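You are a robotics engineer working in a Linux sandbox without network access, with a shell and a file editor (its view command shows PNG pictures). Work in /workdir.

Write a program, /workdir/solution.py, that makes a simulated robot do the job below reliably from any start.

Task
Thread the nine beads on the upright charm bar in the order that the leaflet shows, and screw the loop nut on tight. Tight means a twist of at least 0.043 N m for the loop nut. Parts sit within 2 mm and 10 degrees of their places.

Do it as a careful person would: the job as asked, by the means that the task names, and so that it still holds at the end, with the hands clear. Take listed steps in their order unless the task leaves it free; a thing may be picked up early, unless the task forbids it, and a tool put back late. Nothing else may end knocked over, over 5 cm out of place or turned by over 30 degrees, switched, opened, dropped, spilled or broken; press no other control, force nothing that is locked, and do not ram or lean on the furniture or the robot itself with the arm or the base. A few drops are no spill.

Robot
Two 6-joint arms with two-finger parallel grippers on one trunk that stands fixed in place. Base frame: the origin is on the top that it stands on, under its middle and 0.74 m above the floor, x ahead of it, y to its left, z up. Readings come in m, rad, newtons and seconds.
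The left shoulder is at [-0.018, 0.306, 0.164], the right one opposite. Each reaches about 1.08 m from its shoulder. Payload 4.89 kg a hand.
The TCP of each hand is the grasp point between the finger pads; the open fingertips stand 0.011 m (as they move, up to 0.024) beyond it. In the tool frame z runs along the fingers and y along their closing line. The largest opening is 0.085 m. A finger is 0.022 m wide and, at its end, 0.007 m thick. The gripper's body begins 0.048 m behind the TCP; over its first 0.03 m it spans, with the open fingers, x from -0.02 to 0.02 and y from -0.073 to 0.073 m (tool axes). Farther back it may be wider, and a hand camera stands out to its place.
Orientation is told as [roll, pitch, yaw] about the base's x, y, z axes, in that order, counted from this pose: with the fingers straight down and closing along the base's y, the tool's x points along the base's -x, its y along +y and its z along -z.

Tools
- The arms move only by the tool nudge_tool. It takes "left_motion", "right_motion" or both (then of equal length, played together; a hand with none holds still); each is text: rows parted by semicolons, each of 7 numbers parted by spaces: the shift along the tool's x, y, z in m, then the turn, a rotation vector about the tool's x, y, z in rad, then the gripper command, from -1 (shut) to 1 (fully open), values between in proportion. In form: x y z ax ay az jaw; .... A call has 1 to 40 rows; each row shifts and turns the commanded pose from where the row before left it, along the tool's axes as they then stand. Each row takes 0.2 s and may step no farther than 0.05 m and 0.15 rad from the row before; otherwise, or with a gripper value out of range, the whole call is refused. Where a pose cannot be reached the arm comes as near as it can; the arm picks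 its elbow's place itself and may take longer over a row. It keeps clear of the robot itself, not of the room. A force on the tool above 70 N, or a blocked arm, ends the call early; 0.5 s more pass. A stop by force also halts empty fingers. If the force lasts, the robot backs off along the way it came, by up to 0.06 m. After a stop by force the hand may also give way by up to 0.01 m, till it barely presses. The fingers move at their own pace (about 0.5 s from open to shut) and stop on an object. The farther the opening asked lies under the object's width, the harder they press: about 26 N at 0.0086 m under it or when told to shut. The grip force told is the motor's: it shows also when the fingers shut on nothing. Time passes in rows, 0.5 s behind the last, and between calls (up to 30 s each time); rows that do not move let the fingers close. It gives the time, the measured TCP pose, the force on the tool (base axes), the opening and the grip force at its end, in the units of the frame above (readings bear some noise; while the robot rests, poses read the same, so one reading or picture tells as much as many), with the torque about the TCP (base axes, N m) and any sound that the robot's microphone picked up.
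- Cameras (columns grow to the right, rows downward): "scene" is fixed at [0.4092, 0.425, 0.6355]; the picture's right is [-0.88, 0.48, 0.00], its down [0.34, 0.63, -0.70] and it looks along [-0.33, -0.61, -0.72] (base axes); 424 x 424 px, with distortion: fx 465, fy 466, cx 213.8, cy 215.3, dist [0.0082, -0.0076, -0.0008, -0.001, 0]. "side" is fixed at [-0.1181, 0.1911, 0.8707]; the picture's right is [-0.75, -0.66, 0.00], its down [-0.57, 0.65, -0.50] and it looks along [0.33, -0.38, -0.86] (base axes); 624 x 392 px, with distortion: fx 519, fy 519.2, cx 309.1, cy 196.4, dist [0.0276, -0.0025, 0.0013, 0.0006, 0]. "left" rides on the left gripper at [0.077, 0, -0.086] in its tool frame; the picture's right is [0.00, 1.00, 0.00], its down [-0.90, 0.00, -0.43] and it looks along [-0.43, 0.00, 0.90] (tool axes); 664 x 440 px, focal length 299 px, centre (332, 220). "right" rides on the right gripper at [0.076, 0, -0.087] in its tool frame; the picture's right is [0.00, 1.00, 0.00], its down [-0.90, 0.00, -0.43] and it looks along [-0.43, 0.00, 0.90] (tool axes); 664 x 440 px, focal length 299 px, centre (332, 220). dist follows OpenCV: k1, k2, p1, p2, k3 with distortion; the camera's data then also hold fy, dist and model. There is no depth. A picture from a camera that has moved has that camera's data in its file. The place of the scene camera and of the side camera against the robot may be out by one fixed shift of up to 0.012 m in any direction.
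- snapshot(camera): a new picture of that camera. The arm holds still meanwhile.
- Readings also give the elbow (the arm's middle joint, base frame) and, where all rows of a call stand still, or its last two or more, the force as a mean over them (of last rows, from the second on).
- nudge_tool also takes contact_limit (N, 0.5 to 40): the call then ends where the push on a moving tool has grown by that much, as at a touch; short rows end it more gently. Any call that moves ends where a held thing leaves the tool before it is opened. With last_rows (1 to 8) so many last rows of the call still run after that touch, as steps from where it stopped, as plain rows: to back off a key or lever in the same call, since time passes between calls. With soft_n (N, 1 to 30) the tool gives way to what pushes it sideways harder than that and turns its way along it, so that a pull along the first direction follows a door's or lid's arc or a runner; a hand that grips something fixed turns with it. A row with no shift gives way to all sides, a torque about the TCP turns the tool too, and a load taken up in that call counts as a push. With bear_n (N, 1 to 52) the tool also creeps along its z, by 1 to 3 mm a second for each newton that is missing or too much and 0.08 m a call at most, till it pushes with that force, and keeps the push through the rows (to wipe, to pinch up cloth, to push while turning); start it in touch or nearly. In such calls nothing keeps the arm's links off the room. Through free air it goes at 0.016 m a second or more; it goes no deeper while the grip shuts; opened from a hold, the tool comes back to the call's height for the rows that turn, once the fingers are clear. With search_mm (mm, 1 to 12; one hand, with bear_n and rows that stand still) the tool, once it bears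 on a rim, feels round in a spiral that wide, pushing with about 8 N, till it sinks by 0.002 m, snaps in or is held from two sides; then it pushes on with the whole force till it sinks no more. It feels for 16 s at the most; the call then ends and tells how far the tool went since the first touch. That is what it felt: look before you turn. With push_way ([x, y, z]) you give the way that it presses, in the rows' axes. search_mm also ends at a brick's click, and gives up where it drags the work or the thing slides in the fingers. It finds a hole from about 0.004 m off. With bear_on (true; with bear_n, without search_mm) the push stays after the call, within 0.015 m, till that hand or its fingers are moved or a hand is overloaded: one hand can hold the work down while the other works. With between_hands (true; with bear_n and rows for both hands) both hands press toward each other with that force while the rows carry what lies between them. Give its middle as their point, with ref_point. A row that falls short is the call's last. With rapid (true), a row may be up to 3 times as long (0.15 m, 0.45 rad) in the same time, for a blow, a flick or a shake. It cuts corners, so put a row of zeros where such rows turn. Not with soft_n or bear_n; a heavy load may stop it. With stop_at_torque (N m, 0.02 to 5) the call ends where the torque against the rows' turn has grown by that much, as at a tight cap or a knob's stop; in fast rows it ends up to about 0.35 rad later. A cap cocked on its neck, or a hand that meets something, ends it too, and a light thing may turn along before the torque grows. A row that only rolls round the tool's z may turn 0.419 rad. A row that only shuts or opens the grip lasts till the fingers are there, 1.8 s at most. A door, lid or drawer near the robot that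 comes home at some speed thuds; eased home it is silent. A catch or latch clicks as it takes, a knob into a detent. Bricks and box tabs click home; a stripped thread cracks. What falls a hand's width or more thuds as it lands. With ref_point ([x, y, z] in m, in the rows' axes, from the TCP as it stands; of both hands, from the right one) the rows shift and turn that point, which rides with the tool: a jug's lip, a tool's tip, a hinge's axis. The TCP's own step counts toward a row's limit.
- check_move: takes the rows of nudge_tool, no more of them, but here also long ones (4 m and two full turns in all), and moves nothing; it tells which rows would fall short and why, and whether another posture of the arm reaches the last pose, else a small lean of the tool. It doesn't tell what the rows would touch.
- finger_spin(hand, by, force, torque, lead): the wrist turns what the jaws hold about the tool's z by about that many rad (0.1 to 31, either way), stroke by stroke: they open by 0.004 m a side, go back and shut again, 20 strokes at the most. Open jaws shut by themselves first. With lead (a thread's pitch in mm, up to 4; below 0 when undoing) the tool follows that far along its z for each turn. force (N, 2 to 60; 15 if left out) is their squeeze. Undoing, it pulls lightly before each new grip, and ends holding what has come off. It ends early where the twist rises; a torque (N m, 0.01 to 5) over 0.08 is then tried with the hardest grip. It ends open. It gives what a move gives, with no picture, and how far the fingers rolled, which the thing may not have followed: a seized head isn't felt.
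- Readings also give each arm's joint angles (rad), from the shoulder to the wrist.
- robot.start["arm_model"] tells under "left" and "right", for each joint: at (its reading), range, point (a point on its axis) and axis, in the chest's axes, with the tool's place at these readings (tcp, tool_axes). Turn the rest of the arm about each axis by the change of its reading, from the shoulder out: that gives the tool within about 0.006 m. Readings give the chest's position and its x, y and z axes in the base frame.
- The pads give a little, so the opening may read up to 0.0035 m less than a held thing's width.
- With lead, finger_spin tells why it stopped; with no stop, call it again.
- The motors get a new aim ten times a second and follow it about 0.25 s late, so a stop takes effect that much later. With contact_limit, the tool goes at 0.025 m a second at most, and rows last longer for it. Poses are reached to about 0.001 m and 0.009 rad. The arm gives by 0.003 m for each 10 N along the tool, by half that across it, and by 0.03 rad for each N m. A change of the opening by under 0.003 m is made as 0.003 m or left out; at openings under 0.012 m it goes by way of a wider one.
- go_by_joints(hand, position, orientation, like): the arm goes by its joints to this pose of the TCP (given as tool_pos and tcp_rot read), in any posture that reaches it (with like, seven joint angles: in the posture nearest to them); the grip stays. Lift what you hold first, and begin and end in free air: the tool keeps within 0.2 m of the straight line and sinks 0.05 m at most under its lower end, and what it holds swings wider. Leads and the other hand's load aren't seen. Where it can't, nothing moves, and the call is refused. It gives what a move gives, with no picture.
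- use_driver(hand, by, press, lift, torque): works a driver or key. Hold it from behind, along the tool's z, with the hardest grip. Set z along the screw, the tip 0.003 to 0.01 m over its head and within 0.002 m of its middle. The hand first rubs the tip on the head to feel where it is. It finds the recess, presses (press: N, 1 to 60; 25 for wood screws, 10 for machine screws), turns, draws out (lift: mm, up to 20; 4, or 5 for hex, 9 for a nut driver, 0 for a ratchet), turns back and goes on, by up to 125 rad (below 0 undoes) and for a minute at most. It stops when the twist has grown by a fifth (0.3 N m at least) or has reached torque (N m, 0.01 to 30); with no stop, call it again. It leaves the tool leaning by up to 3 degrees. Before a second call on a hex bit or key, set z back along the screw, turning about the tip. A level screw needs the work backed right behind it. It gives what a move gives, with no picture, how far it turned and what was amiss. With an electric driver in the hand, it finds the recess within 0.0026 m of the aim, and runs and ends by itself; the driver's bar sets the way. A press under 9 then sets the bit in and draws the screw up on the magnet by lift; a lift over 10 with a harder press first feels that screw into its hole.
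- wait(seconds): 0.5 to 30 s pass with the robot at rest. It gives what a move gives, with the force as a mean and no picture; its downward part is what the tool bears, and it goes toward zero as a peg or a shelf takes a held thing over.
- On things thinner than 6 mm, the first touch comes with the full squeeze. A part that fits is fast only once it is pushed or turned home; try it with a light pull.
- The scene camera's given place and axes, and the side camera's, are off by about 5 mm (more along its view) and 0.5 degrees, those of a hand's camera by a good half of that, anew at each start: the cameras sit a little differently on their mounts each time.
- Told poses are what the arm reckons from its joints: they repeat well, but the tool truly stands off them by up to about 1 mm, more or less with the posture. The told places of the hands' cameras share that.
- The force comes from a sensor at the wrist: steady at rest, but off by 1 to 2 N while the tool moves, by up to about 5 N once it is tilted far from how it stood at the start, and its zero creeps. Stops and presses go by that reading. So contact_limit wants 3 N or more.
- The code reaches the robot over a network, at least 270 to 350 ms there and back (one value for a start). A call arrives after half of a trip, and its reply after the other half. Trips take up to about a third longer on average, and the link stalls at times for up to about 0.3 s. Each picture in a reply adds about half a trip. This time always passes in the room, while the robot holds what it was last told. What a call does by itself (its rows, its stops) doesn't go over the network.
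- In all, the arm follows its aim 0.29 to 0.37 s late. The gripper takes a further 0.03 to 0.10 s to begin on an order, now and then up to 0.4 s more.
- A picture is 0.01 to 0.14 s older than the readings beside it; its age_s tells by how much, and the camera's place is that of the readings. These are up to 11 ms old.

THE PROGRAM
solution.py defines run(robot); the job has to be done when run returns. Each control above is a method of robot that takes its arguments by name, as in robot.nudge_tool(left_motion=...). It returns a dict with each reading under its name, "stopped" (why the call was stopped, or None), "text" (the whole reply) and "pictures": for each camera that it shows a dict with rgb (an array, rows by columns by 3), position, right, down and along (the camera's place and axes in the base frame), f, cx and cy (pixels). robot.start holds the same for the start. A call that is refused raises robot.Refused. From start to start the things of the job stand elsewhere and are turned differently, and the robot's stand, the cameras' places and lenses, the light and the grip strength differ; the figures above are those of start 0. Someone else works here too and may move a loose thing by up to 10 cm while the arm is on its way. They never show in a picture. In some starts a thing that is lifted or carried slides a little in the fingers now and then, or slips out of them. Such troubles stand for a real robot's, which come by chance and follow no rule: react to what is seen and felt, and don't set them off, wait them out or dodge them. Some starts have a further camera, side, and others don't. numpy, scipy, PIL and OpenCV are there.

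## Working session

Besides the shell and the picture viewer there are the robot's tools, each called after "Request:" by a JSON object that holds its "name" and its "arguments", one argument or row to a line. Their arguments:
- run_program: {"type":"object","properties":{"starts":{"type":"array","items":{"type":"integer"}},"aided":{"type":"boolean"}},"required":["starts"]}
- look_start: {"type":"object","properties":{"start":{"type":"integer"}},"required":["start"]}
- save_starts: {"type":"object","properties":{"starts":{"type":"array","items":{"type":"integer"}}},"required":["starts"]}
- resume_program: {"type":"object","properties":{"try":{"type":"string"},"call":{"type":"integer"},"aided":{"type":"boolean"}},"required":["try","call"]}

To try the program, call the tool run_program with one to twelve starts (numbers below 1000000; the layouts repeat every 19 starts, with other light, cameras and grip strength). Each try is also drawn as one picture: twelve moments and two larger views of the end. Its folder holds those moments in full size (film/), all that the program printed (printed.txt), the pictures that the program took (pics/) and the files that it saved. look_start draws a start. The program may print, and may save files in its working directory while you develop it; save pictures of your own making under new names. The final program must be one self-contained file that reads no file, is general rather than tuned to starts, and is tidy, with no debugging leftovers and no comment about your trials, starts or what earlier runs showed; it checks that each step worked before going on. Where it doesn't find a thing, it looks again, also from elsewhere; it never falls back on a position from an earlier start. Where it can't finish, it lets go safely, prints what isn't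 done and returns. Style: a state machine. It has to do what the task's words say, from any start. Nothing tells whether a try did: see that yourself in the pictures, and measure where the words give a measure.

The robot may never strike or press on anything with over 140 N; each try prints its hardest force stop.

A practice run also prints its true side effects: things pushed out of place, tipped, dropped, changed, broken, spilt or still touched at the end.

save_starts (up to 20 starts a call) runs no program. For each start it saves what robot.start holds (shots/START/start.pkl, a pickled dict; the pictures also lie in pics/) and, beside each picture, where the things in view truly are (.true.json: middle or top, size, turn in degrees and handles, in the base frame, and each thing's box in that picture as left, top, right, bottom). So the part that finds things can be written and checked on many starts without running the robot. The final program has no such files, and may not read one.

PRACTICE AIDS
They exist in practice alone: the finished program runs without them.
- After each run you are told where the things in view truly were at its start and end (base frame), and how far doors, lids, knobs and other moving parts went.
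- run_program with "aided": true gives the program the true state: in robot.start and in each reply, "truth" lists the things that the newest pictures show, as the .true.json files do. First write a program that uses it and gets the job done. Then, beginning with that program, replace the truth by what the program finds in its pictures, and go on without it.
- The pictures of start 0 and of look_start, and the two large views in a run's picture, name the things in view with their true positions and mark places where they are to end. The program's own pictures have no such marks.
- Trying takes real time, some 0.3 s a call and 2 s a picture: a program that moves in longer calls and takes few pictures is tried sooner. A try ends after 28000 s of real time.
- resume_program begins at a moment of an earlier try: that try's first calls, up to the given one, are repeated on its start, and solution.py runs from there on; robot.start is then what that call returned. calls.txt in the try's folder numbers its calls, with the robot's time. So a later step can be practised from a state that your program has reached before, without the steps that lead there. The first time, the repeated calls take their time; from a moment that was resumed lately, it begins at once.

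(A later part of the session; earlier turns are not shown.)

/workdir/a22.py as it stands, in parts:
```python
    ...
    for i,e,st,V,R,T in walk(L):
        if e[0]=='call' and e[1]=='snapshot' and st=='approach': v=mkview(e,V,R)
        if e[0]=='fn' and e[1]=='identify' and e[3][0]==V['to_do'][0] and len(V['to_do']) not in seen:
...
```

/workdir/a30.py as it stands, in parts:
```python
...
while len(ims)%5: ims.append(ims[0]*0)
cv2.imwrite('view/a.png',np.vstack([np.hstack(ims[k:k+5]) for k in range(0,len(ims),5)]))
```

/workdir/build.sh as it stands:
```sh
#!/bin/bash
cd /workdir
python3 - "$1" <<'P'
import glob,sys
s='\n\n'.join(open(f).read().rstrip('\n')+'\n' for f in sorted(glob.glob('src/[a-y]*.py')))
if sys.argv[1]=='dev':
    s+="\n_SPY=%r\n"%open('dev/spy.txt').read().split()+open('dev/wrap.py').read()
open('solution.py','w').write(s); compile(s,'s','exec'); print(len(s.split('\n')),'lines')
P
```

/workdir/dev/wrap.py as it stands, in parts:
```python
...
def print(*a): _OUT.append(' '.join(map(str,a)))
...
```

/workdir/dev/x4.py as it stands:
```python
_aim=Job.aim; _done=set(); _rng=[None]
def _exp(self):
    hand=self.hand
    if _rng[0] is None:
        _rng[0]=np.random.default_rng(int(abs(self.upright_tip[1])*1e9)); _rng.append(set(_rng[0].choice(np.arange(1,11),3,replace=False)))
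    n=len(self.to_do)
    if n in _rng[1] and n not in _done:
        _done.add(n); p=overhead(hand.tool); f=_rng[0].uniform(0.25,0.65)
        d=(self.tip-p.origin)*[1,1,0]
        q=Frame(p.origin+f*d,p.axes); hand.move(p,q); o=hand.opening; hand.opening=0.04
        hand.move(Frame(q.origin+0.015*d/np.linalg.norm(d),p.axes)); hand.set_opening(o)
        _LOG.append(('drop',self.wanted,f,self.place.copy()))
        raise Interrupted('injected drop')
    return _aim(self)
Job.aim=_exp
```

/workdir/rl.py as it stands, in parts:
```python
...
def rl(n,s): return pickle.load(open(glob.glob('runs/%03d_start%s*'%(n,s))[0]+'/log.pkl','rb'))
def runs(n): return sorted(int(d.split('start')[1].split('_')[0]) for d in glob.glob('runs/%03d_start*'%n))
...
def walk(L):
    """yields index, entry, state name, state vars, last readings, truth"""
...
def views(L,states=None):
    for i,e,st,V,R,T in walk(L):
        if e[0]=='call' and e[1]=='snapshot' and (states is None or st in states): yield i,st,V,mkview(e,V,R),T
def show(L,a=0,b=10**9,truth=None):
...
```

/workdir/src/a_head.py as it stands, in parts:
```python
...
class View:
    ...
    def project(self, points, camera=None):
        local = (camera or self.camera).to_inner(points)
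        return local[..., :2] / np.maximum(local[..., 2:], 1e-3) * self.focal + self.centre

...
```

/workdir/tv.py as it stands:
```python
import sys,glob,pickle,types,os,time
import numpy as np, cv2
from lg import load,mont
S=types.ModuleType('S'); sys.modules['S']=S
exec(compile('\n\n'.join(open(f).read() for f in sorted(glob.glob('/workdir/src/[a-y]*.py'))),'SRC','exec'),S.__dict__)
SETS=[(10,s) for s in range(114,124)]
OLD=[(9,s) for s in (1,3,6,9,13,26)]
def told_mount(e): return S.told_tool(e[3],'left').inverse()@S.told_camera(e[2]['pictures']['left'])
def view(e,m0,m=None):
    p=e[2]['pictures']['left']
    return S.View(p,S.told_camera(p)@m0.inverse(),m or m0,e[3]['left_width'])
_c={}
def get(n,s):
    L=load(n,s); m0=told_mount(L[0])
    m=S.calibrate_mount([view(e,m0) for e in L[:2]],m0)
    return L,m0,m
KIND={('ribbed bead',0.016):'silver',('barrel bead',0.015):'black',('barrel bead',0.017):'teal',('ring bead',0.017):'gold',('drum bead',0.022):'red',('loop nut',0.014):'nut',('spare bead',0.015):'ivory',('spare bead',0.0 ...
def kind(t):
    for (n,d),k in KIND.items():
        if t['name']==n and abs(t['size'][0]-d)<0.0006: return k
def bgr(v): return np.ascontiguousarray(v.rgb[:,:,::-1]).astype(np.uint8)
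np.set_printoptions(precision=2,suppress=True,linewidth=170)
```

```bash
cd /workdir; cat > a31.py <<'P'
from rl import *
for n in (10,11,12,13,14,15,17,19):
  for s in runs(n):
    try: L=rl(n,s)
    except Exception as ex: continue
    first={}; out=[]
    if not isinstance(L[0],tuple) or L[0][0] not in('state','call'): continue
    for i,e,st,V,R,T in walk(L):
        if e[0]=='call' and e[1]=='snapshot' and T:
            for t in T:
                key=(t['name'],t.get('id'),tuple(t['size']))
                c=np.array(t['centre'])
                if c[2]>0.03 and kind(t): continue
                lst=first.setdefault(key,[])
                if not any(np.linalg.norm(c-x)<0.004 for x,_ in lst): lst.append((c,i))
    for k,l in first.items():
        if any(i>40 for _,i in l) and ('bead' in k[0] or 'nut' in k[0] or 'charm' in k[0]): out.append((k[0],[(list(c),i) for c,i in l if i>40]))
    if out: print(n,s,str(out).replace('np.float64','')[:600])
P
python3 a31.py
```

```text
11 190 [('barrel bead', [([(0.065), (0.036), (0.008)], 398)])]
12 194 [('ribbed bead', [([(0.238), (-0.128), (0.016)], 75), ([(0.06), (-0.031), (0.004)], 125)])]
12 198 [('barrel bead', [([(0.235), (0.033), (0.01)], 194)])]
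12 207 [('charm bar', [([(0.26), (-0.043), (0.117)], 366), ([(0.26), (-0.044), (0.108)], 372), ([(0.26), (-0.043), (0.112)], 374)])]
13 213 [('barrel bead', [([(0.237), (-0.228), (0.011)], 49)])]
14 190 [('barrel bead', [([(0.181), (-0.29), (0.011)], 270)]), ('charm bar', [([(0.26), (-0.142), (0.098)], 409)])]
14 194 [('charm bar', [([(0.26), (-0.092), (0.099)], 361)])]
14 229 [('charm bar', [([(0.311), (-0.092), (0.098)], 359)])]
14 231 [('barrel bead', [([(0.27), (-0.187), (0.01)], 130)]), ('charm bar', [([(0.26), (-0.042), (0.099)], 377)])]
14 234 [('charm bar', [([(0.26), (-0.042), (0.098)], 360)])]
14 235 [('ribbed bead', [([(0.333), (0.109), (0.008)], 56)]), ('charm bar', [([(0.26), (-0.042), (0.098)], 383)])]
14 237 [('charm bar', [([(0.26), (-0.042), (0.098)], 368)])]
14 239 [('charm bar', [([(0.26), (-0.092), (0.098)], 361)])]
14 241 [('charm bar', [([(0.31), (-0.143), (0.098)], 356)])]
14 242 [('charm bar', [([(0.31), (-0.042), (0.098)], 349)])]
14 244 [('charm bar', [([(0.261), (-0.042), (0.098)], 359)])]
14 246 [('barrel bead', [([(0.303), (-0.176), (0.011)], 87)]), ('charm bar', [([(0.26), (-0.042), (0.099)], 378)])]
15 300 [('barrel bead', [([(0.232), (0.063), (0.01)], 139)]), ('charm bar', [([(0.26), (-0.042), (0.098)], 376)])]
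15 301 [('barrel bead', [([(0.23), (-0.186), (0.011)], 263), ([(0.245), (-0.175), (0.011)], 267)]), ('charm bar', [([(0.26), (-0.042), (0.098)], 366)])]
15 302 [('charm bar', [([(0.26), (-0.042), (0.099)], 371)])]
15 303 [('charm bar', [([(0.26), (-0.043), (0.098)], 393)])]
15 304 [('charm bar', [([(0.26), (-0.142), (0.099)], 420)])]
15 305 [('barrel bead', [([(0.218), (-0.244), (0.011)], 262)]), ('charm bar', [([(0.31), (-0.092), (0.098)], 367)])]
17 310 [('ribbed bead', [([(0.158), (0.163), (0.004)], 247)]), ('drum bead', [([(0.125), (0.08), (0.012)], 158)])]
17 311 [('ribbed bead', [([(0.329), (0.101), (0.008)], 56), ([(0.326), (0.098), (0.008)], 87)]), ('ring bead', [([(0.297), (-0.193), (0.008)], 131)])]
17 312 [('ribbed bead', [([(0.279), (0.061), (0.008)], 237)]), ('drum bead', [([(0.262), (0.082), (0.012)], 138)])]
17 313 [('ring bead', [([(0.285), (-0.222), (0.008)], 193)])]
19 399 [('charm bar', [([(0.26), (-0.142), (0.098)], 389)])]
19 401 [('charm bar', [([(0.31), (-0.142), (0.098)], 390)])]
19 404 [('ribbed bead', [([(0.292), (-0.179), (0.008)], 318)]), ('charm bar', [([(0.26), (-0.042), (0.099)], 381)])]
19 407 [('charm bar', [([(0.31), (-0.092), (0.099)], 374)])]
19 410 [('charm bar', [([(0.26), (-0.092), (0.098)], 417)])]
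19 413 [('charm bar', [([(0.31), (-0.042), (0.098)], 363)])]
```

```bash
cd /workdir; ./build.sh dev; cat dev/x4.py >> solution.py; cat a19.py
```

```text
1150 lines
from rl import *
for s in runs(int(sys.argv[1])):
    L=rl(int(sys.argv[1]),s); out=[]; pend=None
    for i,e,st,V,R,T in walk(L):
        if e[0]=='drop': pend=e
        if e[0]=='setback' and 'inject' not in e[1]: out.append('%d:%s'%(i,e[1].replace('the ','').replace(' part','')[:22]))
        if e[0]=='call' and e[1]=='snapshot' and st=='survey':
            if pend:
                c=[t for t in T if kind(t)==pend[1] and t['centre'][2]<0.07 and not any(np.linalg.norm(np.array(t['centre'])-u['centre'])<0.003 for u in T0 if kind(u)==pend[1])]
                out.append('\n  DROP %s '%pend[1]+','.join('%s t%d'%(np.round((np.array(t['centre'])-V['tip']*[1,1,0])*1000).astype(int),t['tilt']) for t in c)); pend=None
            T0=T
    print(s,' | '.join(out))
```

Request:
{"name": "run_program", "arguments": {
  "starts": [320,324,326,321],
  "aided": true
}}

```text
start 320: the program ran to its end; ended at 766 s after 328 calls; force stops 0; side effects: none; picture: runs/020_start320/film.png
truly, at the start (base frame, m): ribbed bead middle [0.189, 0.106, 0.008], turned -78.0 degrees; barrel bead middle [0.17, -0.229, 0.011], turned -84.0 degrees; ring bead middle [0.248, 0.069, 0.008], turned -78.0 degrees; barrel bead middle [0.215, -0.176, 0.01], turned -84.0 degrees; drum bead middle [0.141, 0.095, 0.012], turned -78.0 degrees; barrel bead middle [0.151, 0.048, 0.01], turned -78.0 degrees; ring bead middle [0.219, -0.224, 0.008], turned -84.0 degrees; barrel bead middle [0.264, -0.171, 0.011], turned -84.0 degrees; ribbed bead middle [0.269, -0.219, 0.008], turned -84.0 degrees; loop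 nut middle [0.165, -0.181, 0.017], turned -59.0 degrees; charm leaflet middle [0.496, -0.096, 0.133], turned -87.0 degrees; square stone middle [0.325, 0.235, 0.01], turned -117.0 degrees; spare stone middle [0.328, 0.286, 0.01], turned -70.0 degrees; charm bar middle [0.26, -0.042, 0.094], turned -90.0 degrees; collar leaflet middle [0.509, 0.445, 0.133], turned -90.0 degrees; drop stone middle [0.276, 0.236, 0.01], turned -66.0 degrees
truly, at the end (base frame, m): ribbed bead middle [0.26, -0.042, 0.075], turned -74.0 degrees; barrel bead middle [0.26, -0.043, 0.154], turned -83.0 degrees; ring bead middle [0.26, -0.043, 0.143], turned 119.0 degrees; barrel bead middle [0.26, -0.043, 0.133], turned 7.0 degrees; drum bead middle [0.26, -0.042, 0.119], turned -59.0 degrees; barrel bead middle [0.26, -0.042, 0.106], turned -87.0 degrees; ring bead middle [0.26, -0.042, 0.096], turned -39.0 degrees; barrel bead middle [0.26, -0.042, 0.085], turned -30.0 degrees; ribbed bead middle [0.26, -0.043, 0.164], turned -58.0 degrees; loop nut middle [0.26, -0.043, 0.183], turned -89.0 degrees; charm bar middle [0.26, -0.042, 0.094], turned -89.0 degrees; spare bead middle [0.199, 0.059, 0.01], turned -78.0 degrees; charm leaflet middle [0.496, -0.096, 0.133], turned -87.0 degrees; bead tray middle [0.194, 0.082, 0.005], turned -78.0 degrees; spare bead middle [0.238, 0.116, 0.011], turned -78.0 degrees; bead tray middle [0.217, -0.2, 0.005], turned -84.0 degrees
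['Done.'] 10 setbacks

start 324: the program ran to its end; ended at 784 s after 852 calls; force stops 0; side effects: none; picture: runs/020_start324/film.png
truly, at the start (base frame, m): ribbed bead middle [0.272, 0.077, 0.008], turned -79.0 degrees; barrel bead middle [0.157, -0.239, 0.011], turned -111.0 degrees; ring bead middle [0.331, 0.04, 0.008], turned -79.0 degrees; barrel bead middle [0.221, -0.211, 0.01], turned -111.0 degrees; drum bead middle [0.223, 0.067, 0.012], turned -79.0 degrees; barrel bead middle [0.233, 0.02, 0.01], turned -79.0 degrees; ring bead middle [0.204, -0.256, 0.008], turned -111.0 degrees; barrel bead middle [0.267, -0.229, 0.011], turned -111.0 degrees; ribbed bead middle [0.25, -0.274, 0.008], turned -111.0 degrees; loop nut middle [0.174, -0.194, 0.017], turned -86.0 degrees; charm leaflet middle [0.525, -0.103, 0.133], turned -90.0 degrees; square stone middle [0.375, 0.185, 0.01], turned -117.0 degrees; collar leaflet middle [0.559, 0.395, 0.133], turned -90.0 degrees; spare stone middle [0.378, 0.236, 0.01], turned -70.0 degrees; spare bead middle [0.321, 0.087, 0.011], turned -79.0 degrees; drop stone middle [0.326, 0.186, 0.01], turned -66.0 degrees
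truly, at the end (base frame, m): ribbed bead middle [0.31, -0.092, 0.075], turned -98.0 degrees; barrel bead middle [0.31, -0.092, 0.085], turned 167.0 degrees; ring bead middle [0.31, -0.095, 0.143], turned -150.0 degrees; barrel bead middle [0.31, -0.094, 0.105], turned -95.0 degrees; drum bead middle [0.31, -0.094, 0.119], turned -92.0 degrees; barrel bead middle [0.31, -0.095, 0.133], turned -79.0 degrees; ring bead middle [0.31, -0.093, 0.096], turned -155.0 degrees; barrel bead middle [0.287, -0.148, 0.008], turned -74.0 degrees; ribbed bead middle [0.25, -0.274, 0.008], turned -111.0 degrees; loop nut middle [0.174, -0.194, 0.017], turned -86.0 degrees; charm bar middle [0.31, -0.092, 0.094], turned -90.0 degrees; spare bead middle [0.282, 0.03, 0.01], turned -79.0 degrees; spare bead middle [0.322, 0.087, 0.011], turned -79.0 degrees; bead tray middle [0.277, 0.053, 0.005], turned -79.0 degrees; charm leaflet middle [0.525, -0.103, 0.133], turned -90.0 degrees; drop stone middle [0.326, 0.186, 0.01], turned -66.0 degrees
['Not done: black, silver, nut'] 27 setbacks

start 326: the program ran to its end; ended at 674 s after 310 calls; force stops 0; side effects: none; picture: runs/020_start326/film.png
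truly, at the start (base frame, m): ribbed bead middle [0.243, 0.131, 0.008], turned -82.0 degrees; barrel bead middle [0.195, -0.218, 0.011], turned -78.0 degrees; ring bead middle [0.299, 0.09, 0.008], turned -82.0 degrees; barrel bead middle [0.234, -0.161, 0.01], turned -78.0 degrees; drum bead middle [0.194, 0.124, 0.012], turned -82.0 degrees; barrel bead middle [0.2, 0.076, 0.01], turned -82.0 degrees; ring bead middle [0.244, -0.208, 0.008], turned -78.0 degrees; barrel bead middle [0.283, -0.151, 0.011], turned -78.0 degrees; ribbed bead middle [0.293, -0.198, 0.008], turned -78.0 degrees; loop nut middle [0.185, -0.171, 0.017], turned -53.0 degrees; charm leaflet middle [0.524, -0.172, 0.133], turned -84.0 degrees; square stone middle [0.325, 0.235, 0.01], turned -117.0 degrees; collar leaflet middle [0.509, 0.445, 0.133], turned -90.0 degrees; spare bead middle [0.293, 0.137, 0.011], turned -82.0 degrees; spare stone middle [0.328, 0.286, 0.01], turned -70.0 degrees; drop stone middle [0.276, 0.236, 0.01], turned -66.0 degrees
truly, at the end (base frame, m): ribbed bead middle [0.258, 0.012, 0.004], turned 113.0 degrees; barrel bead middle [0.195, -0.218, 0.011], turned -78.0 degrees; ring bead middle [0.3, 0.089, 0.008], turned -82.0 degrees; barrel bead middle [0.26, -0.043, 0.106], turned -87.0 degrees; drum bead middle [0.257, 0.034, 0.008], turned -13.0 degrees; barrel bead middle [0.201, 0.076, 0.01], turned -82.0 degrees; ring bead middle [0.26, -0.043, 0.096], turned -152.0 degrees; barrel bead middle [0.26, -0.043, 0.085], turned -75.0 degrees; ribbed bead middle [0.261, -0.042, 0.075], turned -34.0 degrees; loop nut middle [0.186, -0.171, 0.017], turned -53.0 degrees; charm bar middle [0.26, -0.042, 0.094], turned -90.0 degrees; spare bead middle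 [0.25, 0.083, 0.01], turned -82.0 degrees; bead tray middle [0.247, 0.106, 0.005], turned -82.0 degrees; spare bead middle [0.293, 0.137, 0.011], turned -82.0 degrees; drop stone middle [0.276, 0.236, 0.01], turned -66.0 degrees; square stone middle [0.225, 0.235, 0.01], turned -81.0 degrees
['Not done: red, teal, gold, black, silver, nut'] 25 setbacks

start 321: the program ran to its end; ended at 602 s after 488 calls; force stops 0; side effects: none; picture: runs/020_start321/film.png
truly, at the start (base frame, m): ribbed bead middle [0.231, 0.115, 0.008], turned -73.0 degrees; barrel bead middle [0.206, -0.242, 0.011], turned -68.0 degrees; ring bead middle [0.293, 0.084, 0.008], turned -73.0 degrees; barrel bead middle [0.234, -0.178, 0.01], turned -68.0 degrees; drum bead middle [0.183, 0.1, 0.012], turned -73.0 degrees; barrel bead middle [0.197, 0.055, 0.01], turned -73.0 degrees; ring bead middle [0.252, -0.223, 0.008], turned -68.0 degrees; barrel bead middle [0.28, -0.159, 0.011], turned -68.0 degrees; ribbed bead middle [0.298, -0.204, 0.008], turned -68.0 degrees; loop nut middle [0.187, -0.197, 0.017], turned -43.0 degrees; charm leaflet middle [0.521, -0.108, 0.133], turned -98.0 degrees; square stone middle [0.325, 0.235, 0.01], turned -117.0 degrees; spare bead middle [0.278, 0.13, 0.011], turned -73.0 degrees; charm bar middle [0.26, -0.042, 0.094], turned -90.0 degrees; bead tray middle [0.243, -0.201, 0.005], turned -68.0 degrees; spare stone middle [0.328, 0.286, 0.01], turned -70.0 degrees
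truly, at the end (base frame, m): ribbed bead middle [0.26, -0.042, 0.075], turned -76.0 degrees; barrel bead middle [0.26, -0.043, 0.085], turned -71.0 degrees; ring bead middle [0.293, 0.084, 0.008], turned -73.0 degrees; barrel bead middle [0.373, 0.685, 0.009], turned 92.0 degrees; drum bead middle [0.261, -0.044, 0.12], turned -65.0 degrees; barrel bead middle [0.26, -0.043, 0.106], turned -78.0 degrees; ring bead middle [0.26, -0.043, 0.096], turned -59.0 degrees; barrel bead middle [0.237, -0.123, 0.007], turned 13.0 degrees; ribbed bead middle [0.32, -0.169, 0.008], turned -40.0 degrees; loop nut middle [0.204, -0.209, 0.017], turned -21.0 degrees; charm bar middle [0.26, -0.042, 0.094], turned -90.0 degrees; charm leaflet middle [0.521, -0.108, 0.133], turned -98.0 degrees; bead tray middle [0.265, -0.194, 0.005], turned -46.0 degrees; spare bead middle [0.245, 0.07, 0.01], turned -73.0 degrees; bead tray middle [0.238, 0.092, 0.005], turned -73.0 degrees; spare bead middle [0.278, 0.13, 0.011], turned -73.0 degrees
['Not done: teal, gold, black, silver, nut'] 31 setbacks
```

```bash
cd /workdir; python3 a19.py 20 | cut -c1-900
```

```text
320 38:that is ivory, not sil | 49:that is nut, not silve | 176:teal bead isn't on bar | 
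  DROP teal [ -3 -70   6] t180 | 258:fingers came down on s | 273:fingers came down on s | 335:gold bead isn't on bar | 
  DROP gold [ -4 133   8] t180 | 433:silver bead isn't on b | 
  DROP silver [   6 -122    8] t0
321 38:that is nut, not silve | 49:that is ivory, not sil | 111:black bead isn't on ba | 
  DROP black [-15 -80   7] t0 | 125:fingers came down on s | 143:fingers didn't close o | 164:fingers didn't close o | 185:fingers didn't close o | 278:teal bead isn't on bar | 
  DROP teal [113 730   9] t90 | 346:no teal in view | 350:no teal in view | 354:no teal in view | 421:that is nothing of kit | 432:that is nothing of kit | 436:no teal in view | 440:no teal in view | 444:no teal in view | 505:that is nothing of kit | 516:that is nothing of kit | 520:no teal in view | 524:no teal in view | 528:no teal in view | 586:that is nothing of kit | 598:that is nothing of kit | 602:no teal in view | 606:no teal in view | 610:no teal in view | 671:that is nothing of kit | 682:that is nothing of kit | 686:no teal in view
324 38:that is ivory, not sil | 101:black bead isn't on ba | 
  DROP black [-23 -55   8] t90 | 294:gold bead isn't on bar | 
  DROP gold [ 8 71  4] t180 | 323:bead didn't go over ba | 369:no way to get at black | 373:no black in view | 382:black isn't where it w | 390:no way to get at black | 394:no black in view | 403:black isn't where it w | 411:black isn't where it w | 415:no black in view | 553:no way to get at black | 564:that is nothing of kit | 584:black isn't between fi | 595:that is nothing of kit | 600:no way to get at black | 611:that is nothing of kit | 664:black isn't where it w | 668:no black in view | 806:no way to get at black | 853:black isn't where it w | 991:no way to get at black | 1052:black isn't where it w | 1056:no black in view
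326 39:that is ivory, not sil | 50:that is nut, not silve | 79:silver bead isn't on b | 
  DROP silver [-2 55  4] t180 | 238:red bead isn't on bar | 
  DROP red [-4 80  8] t180 | 253:fingers came down on s | 267:fingers came down on s | 282:fingers came down on s | 294:fingers came down on s | 307:fingers came down on s | 320:fingers came down on s | 332:fingers came down on s | 348:fingers came down on s | 362:fingers came down on s | 376:fingers came down on s | 393:fingers came down on s | 408:fingers came down on s | 420:fingers came down on s | 432:fingers came down on s | 447:fingers came down on s | 459:fingers came down on s | 471:fingers came down on s | 485:fingers came down on s | 499:fingers came down on s
```

```bash
cd /workdir; python3 rl.py 20 326 240 300 red | grep -v check | cut -c1-170 | grep -v "fn fit_bead" | head -50; cat > a32.py <<'P'
from rl import *
L=rl(20,326); ims=[]
for i,st,V,v,T in views(L):
    if 238<i<300 and st=='approach':
        u=v.project(np.append(V['place'],0.012)).round().astype(int)
        im=cv2.copyMakeBorder(bgr(v),160,160,160,160,0)[u[1]:u[1]+320,u[0]:u[0]+320].copy()
        cv2.putText(im,'%d'%(i),(4,16),0,0.5,(0,255,255)); ims.append(im)
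cv2.imwrite('view/a.png',np.hstack(ims[:4]))
P
python3 a32.py
```

```text
240   #144 nudge_  [ 0.3099 -0.0791  0.3003] [-0.003, 0.296, -0.009] 0.0847 [-0.5, -0.2, -0.4] 
241   #145 snap [([0.257, 0.034, 0.008], 180)]
242 == approach 246.9 red place [0.2595 0.0361] grip [-1.05  0.   -0.01]
244   #147 nudge_  [0.2591 0.0415 0.0698] [-0.007, -0.001, -1.828] 0.0356 [-0.5, -0.4, 0.3] 
245   #148 snap [([0.257, 0.034, 0.008], 180)]
247   fn identify ('red', array([0.2578, 0.0374, 0.012 ]))
249 == grasp 253.5 red place [0.2578 0.0374] grip [-1.83  0.   -0.01]
250   #150 nudge_  [0.2598 0.0425 0.057 ] [0.0, 0.002, -1.827] 0.0356 [-0.2, -0.4, 0.3] 
251   #151 nudge_  [0.2595 0.0433 0.0562] [0.002, 0.002, -1.836] 0.0356 [-0.8, -0.6, 0.3] 
252   #152 nudge_ 3.0 [0.2595 0.0431 0.032 ] [0.0, 0.002, -1.836] 0.0356 [-1.2, -0.1, 1.5] stopped in row 14 (left hand): the force on the tool changed by as muc
253 !! the fingers came down on something
254 == approach 260.8 red place [0.2578 0.0374] grip [-1.83  0.   -0.01]
256   #154 nudge_  [0.2578 0.0448 0.2249] [0.0, -0.007, -1.567] 0.0356 [-0.6, 0.0, -0.2] 
257   #155 nudge_ 6.0 [0.2579 0.0438 0.0685] [-0.002, -0.005, -1.578] 0.0356 [-0.3, -0.3, 0.1] 
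258   #156 snap [([0.257, 0.034, 0.008], 180)]
260   fn identify ('red', array([0.2571, 0.0375, 0.012 ]))
262 == grasp 271.2 red place [0.2571 0.0375] grip [-1.57  0.   -0.01]
263   #158 nudge_  [0.2567 0.0446 0.0564] [0.004, 0.005, -1.569] 0.0356 [-0.2, -0.5, 0.6] 
264   #159 nudge_  [0.2575 0.0425 0.0566] [-0.005, 0.002, -1.569] 0.0356 [-0.3, -0.1, -0.1] 
265   #160 nudge_  [0.257  0.0433 0.0566] [-0.002, -0.007, -1.569] 0.0356 [-0.8, -0.4, -0.2] 
266   #161 nudge_ 3.0 [0.2567 0.0439 0.0322] [0.005, -0.002, -1.569] 0.0356 [-0.8, -0.4, 1.6] stopped in row 15 (left hand): the force on the tool changed by as muc
267 !! the fingers came down on something
268 == approach 279.8 red place [0.2571 0.0375] grip [-1.57  0.   -0.01]
270   #163 nudge_  [0.256  0.0424 0.2251] [0.003, 0.001, -1.314] 0.0356 [-0.5, -0.1, -0.2] 
271   #164 nudge_ 6.0 [0.2555 0.0425 0.0682] [-0.007, 0.002, -1.308] 0.0356 [-0.3, -0.3, 0.8] 
272   #165 snap [([0.257, 0.034, 0.008], 180)]
274   fn identify ('red', array([0.2565, 0.0376, 0.012 ]))
276   #167 nudge_  [0.2521 0.0415 0.225 ] [0.002, 0.0, -0.784] 0.0356 [-0.2, -0.2, 0.3] 
277   #168 nudge_ 6.0 [0.2524 0.042  0.0684] [0.002, 0.0, -0.785] 0.0356 [-0.3, 0.0, 0.2] 
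278 == grasp 301.6 red place [0.2565 0.0376] grip [-0.79  0.   -0.01]
279   #169 nudge_  [0.251  0.0425 0.0563] [0.002, 0.0, -0.785] 0.0356 [0.2, -0.7, 0.4] 
280   #170 nudge_  [0.2529 0.0416 0.0566] [0.002, 0.0, -0.785] 0.0356 [-0.7, -0.6, -0.2] 
281   #171 nudge_ 3.0 [0.253 0.041 0.032] [0.002, 0.0, -0.785] 0.0356 [-0.4, -0.2, 1.5] stopped in row 15 (left hand): the force on the tool changed by as muc
282 !! the fingers came down on something
283 == approach 307.9 red place [0.2565 0.0376] grip [-0.79  0.   -0.01]
285   #173 nudge_  [0.2548 0.0442 0.2247] [-0.004, -0.002, -1.045] 0.0356 [-0.8, -0.5, -0.2] 
286   #174 nudge_ 6.0 [0.2537 0.0428 0.072 ] [-0.004, -0.002, -1.044] 0.0356 [-0.4, -0.3, 0.2] 
287   #175 snap [([0.257, 0.034, 0.008], 180)]
289   fn identify ('red', array([0.256 , 0.0365, 0.012 ]))
291 == grasp 318.4 red place [0.256  0.0365] grip [-1.05  0.   -0.01]
292   #177 nudge_  [0.2527 0.0416 0.0558] [0.005, 0.0, -1.053] 0.0356 [-0.7, -0.3, 0.3] 
293   #178 nudge_ 3.0 [0.253 0.042 0.032] [0.002, 0.0, -1.049] 0.0356 [0.1, -0.4, 1.1] stopped in row 14 (left hand): the force on the tool changed by as muc
294 !! the fingers came down on something
295 == approach 324.5 red place [0.256  0.0365] grip [-1.05  0.   -0.01]
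297   #180 nudge_  [0.2549 0.0417 0.2246] [-0.004, 0.0, -1.309] 0.0356 [-0.4, -0.2, -0.1] 
298   #181 nudge_ 6.0 [0.255  0.0422 0.0717] [0.003, 0.002, -1.309] 0.0356 [0.0, -0.5, 0.3] 
299   #182 snap [([0.257, 0.034, 0.008], 180)]
```

View /workdir/view/a.png

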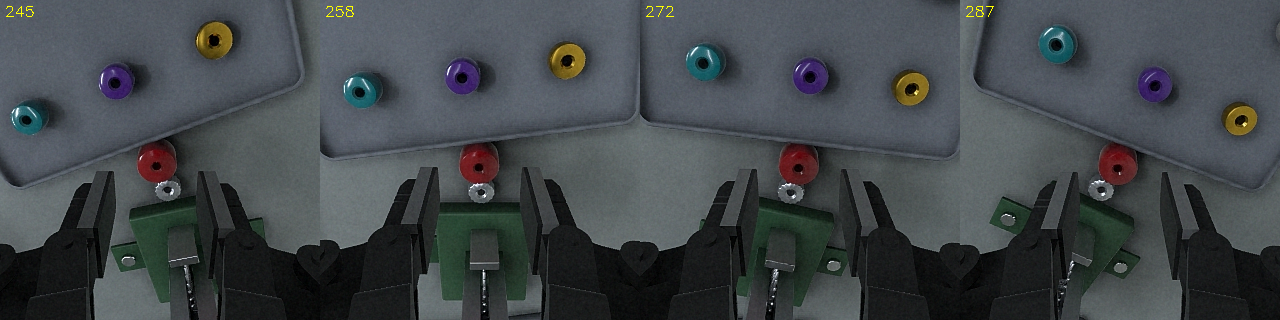

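```bash
cd /workdir; cat > a33.py <<'P'
from rl import *
import collections,re
snd=collections.Counter()
for n in (14,15,19):
  for s in runs(n):
    L=rl(n,s); sp=[e for e in L if e[0]=='call' and e[1]=='finger_spin']
    for i,e,st,V,R,T in walk(L):
        if e[0]=='call':
            for k,v in e[3].items():
                if 'sound' in k or 'heard' in k: snd[st,str(v)[:60]]+=1
print(snd); print(sp[-2][3]['text']); print(sp[-1][3]['text'])
P
python3 a33.py; python3 -m pyflakes --version; python3 -m pycodestyle --version
```

```text
Counter()
clock: 575.4
left_tool_pos: [0.3084, -0.042, 0.1975]
left_tcp_rot: [-0.005, -0.005, -2.54]
left_wrist_force: [0.6, 0.4, -0.9]
left_mean force: [0.84, 0.46, -0.91]
left_wrist_torque: [-0.04, 0.11, 0.0]
left_width: 0.0221
left_grasp_force: 0.1
left_joint angles: [0.817, 0.105, 0.0, 1.848, 1.95, 1.566, -1.723]
left_elbow: [0.0851, 0.383, 0.5871]
right_tool_pos: [-0.2727, -0.7938, 0.4191]
right_tcp_rot: [0.003, 0.002, -0.998]
right_wrist_force: [-0.1, -0.6, -0.4]
right_mean force: [-0.12, -0.53, -0.4]
right_wrist_torque: [0.11, -0.01, 0.01]
right_width: 0.0852
right_grasp_force: 0.0
right_joint angles: [-2.569, -0.005, 0.0, 1.391, 1.382, 1.573, -1.571]
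right_elbow: [0.0661, -0.425, 0.589]
chest position: [-0.0, -0.0002, 0.164]
chest axes: [[1.0, 0.0, 0.0], [0.0, 1.0, 0.0], [0.0, 0.0, 1.0]]
fingers rolled: 5.323
strokes: 4
stopped: the twist at the wrist rose to the torque asked for
clock: 588.8
left_tool_pos: [0.3085, -0.043, 0.1983]
left_tcp_rot: [-0.002, 0.002, -2.765]
left_wrist_force: [0.6, -0.2, -1.1]
left_mean force: [0.71, -0.18, -1.05]
left_wrist_torque: [0.05, 0.11, -0.01]
left_width: 0.0221
left_grasp_force: 0.0
left_joint angles: [0.82, 0.105, 0.0, 1.848, 1.953, 1.573, -1.944]
left_elbow: [0.0851, 0.383, 0.5871]
right_tool_pos: [-0.2727, -0.7937, 0.4191]
right_tcp_rot: [0.003, 0.002, -0.998]
right_wrist_force: [-0.1, -0.5, -0.2]
right_mean force: [-0.08, -0.54, -0.41]
right_wrist_torque: [0.1, 0.0, 0.01]
right_width: 0.0852
right_grasp_force: 0.0
right_joint angles: [-2.569, -0.005, 0.0, 1.391, 1.382, 1.573, -1.571]
right_elbow: [0.0661, -0.425, 0.589]
chest position: [-0.0, -0.0002, 0.164]
chest axes: [[1.0, 0.0, 0.0], [0.0, 1.0, 0.0], [0.0, 0.0, 1.0]]
fingers rolled: 0.105
strokes: 2
stopped: the twist at the wrist rose to the torque asked for
python3.13: No module named pyflakes
python3.13: No module named pycodestyle
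```

```bash
cd /workdir; ./build.sh final; cat > lint.py <<'P'
import ast,collections,re
src=open('solution.py').read(); t=ast.parse(src)
words=collections.Counter(re.findall(r'[A-Za-z_]\w*',src))
defs=set()
for n in ast.walk(t):
    if isinstance(n,(ast.FunctionDef,ast.ClassDef)): defs.add(n.name)
    if isinstance(n,ast.Name) and isinstance(n.ctx,ast.Store): defs.add(n.id)
    if isinstance(n,ast.Attribute) and isinstance(n.ctx,ast.Store): defs.add(n.attr)
    if isinstance(n,ast.alias): defs.add(n.asname or n.name)
    if isinstance(n,ast.arg): defs.add(n.arg)
print('once:',[d for d in defs if words[d]<2])
for f in ast.walk(t):
    if isinstance(f,ast.FunctionDef):
        st={n.id for n in ast.walk(f) if isinstance(n,ast.Name) and isinstance(n.ctx,ast.Store)}|{a.arg for a in f.args.args}
        ld={n.id for n in ast.walk(f) if isinstance(n,ast.Name) and isinstance(n.ctx,ast.Load)}
        if st-ld-{'_','self'}: print(f.name,st-ld-{'_','self'})
import builtins
allld={n.id for n in ast.walk(t) if isinstance(n,ast.Name) and isinstance(n.ctx,ast.Load)}
print('undefined:',allld-defs-set(dir(builtins))-{h.name for h in ast.walk(t) if isinstance(h,ast.ExceptHandler)})
print('long:',[i+1 for i,l in enumerate(src.split('\n')) if len(l)>120])
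P
python3 lint.py; tail -5 solution.py; grep -n "open(\|pickle\|truth" solution.py
```

```text
1105 lines
once: ['__matmul__', 'survey', 'calibrate', 'thread_bead', 'tighten', 'approach', 'find_bar', 'give_up', 'grasp', 'start_nut', 'check_bead', 'withdraw', 'put_down', 'park', 'recover', 'read_leaflet']
undefined: set()
long: []
        return State.WITHDRAW


def run(robot):
    Job(robot).run()
```

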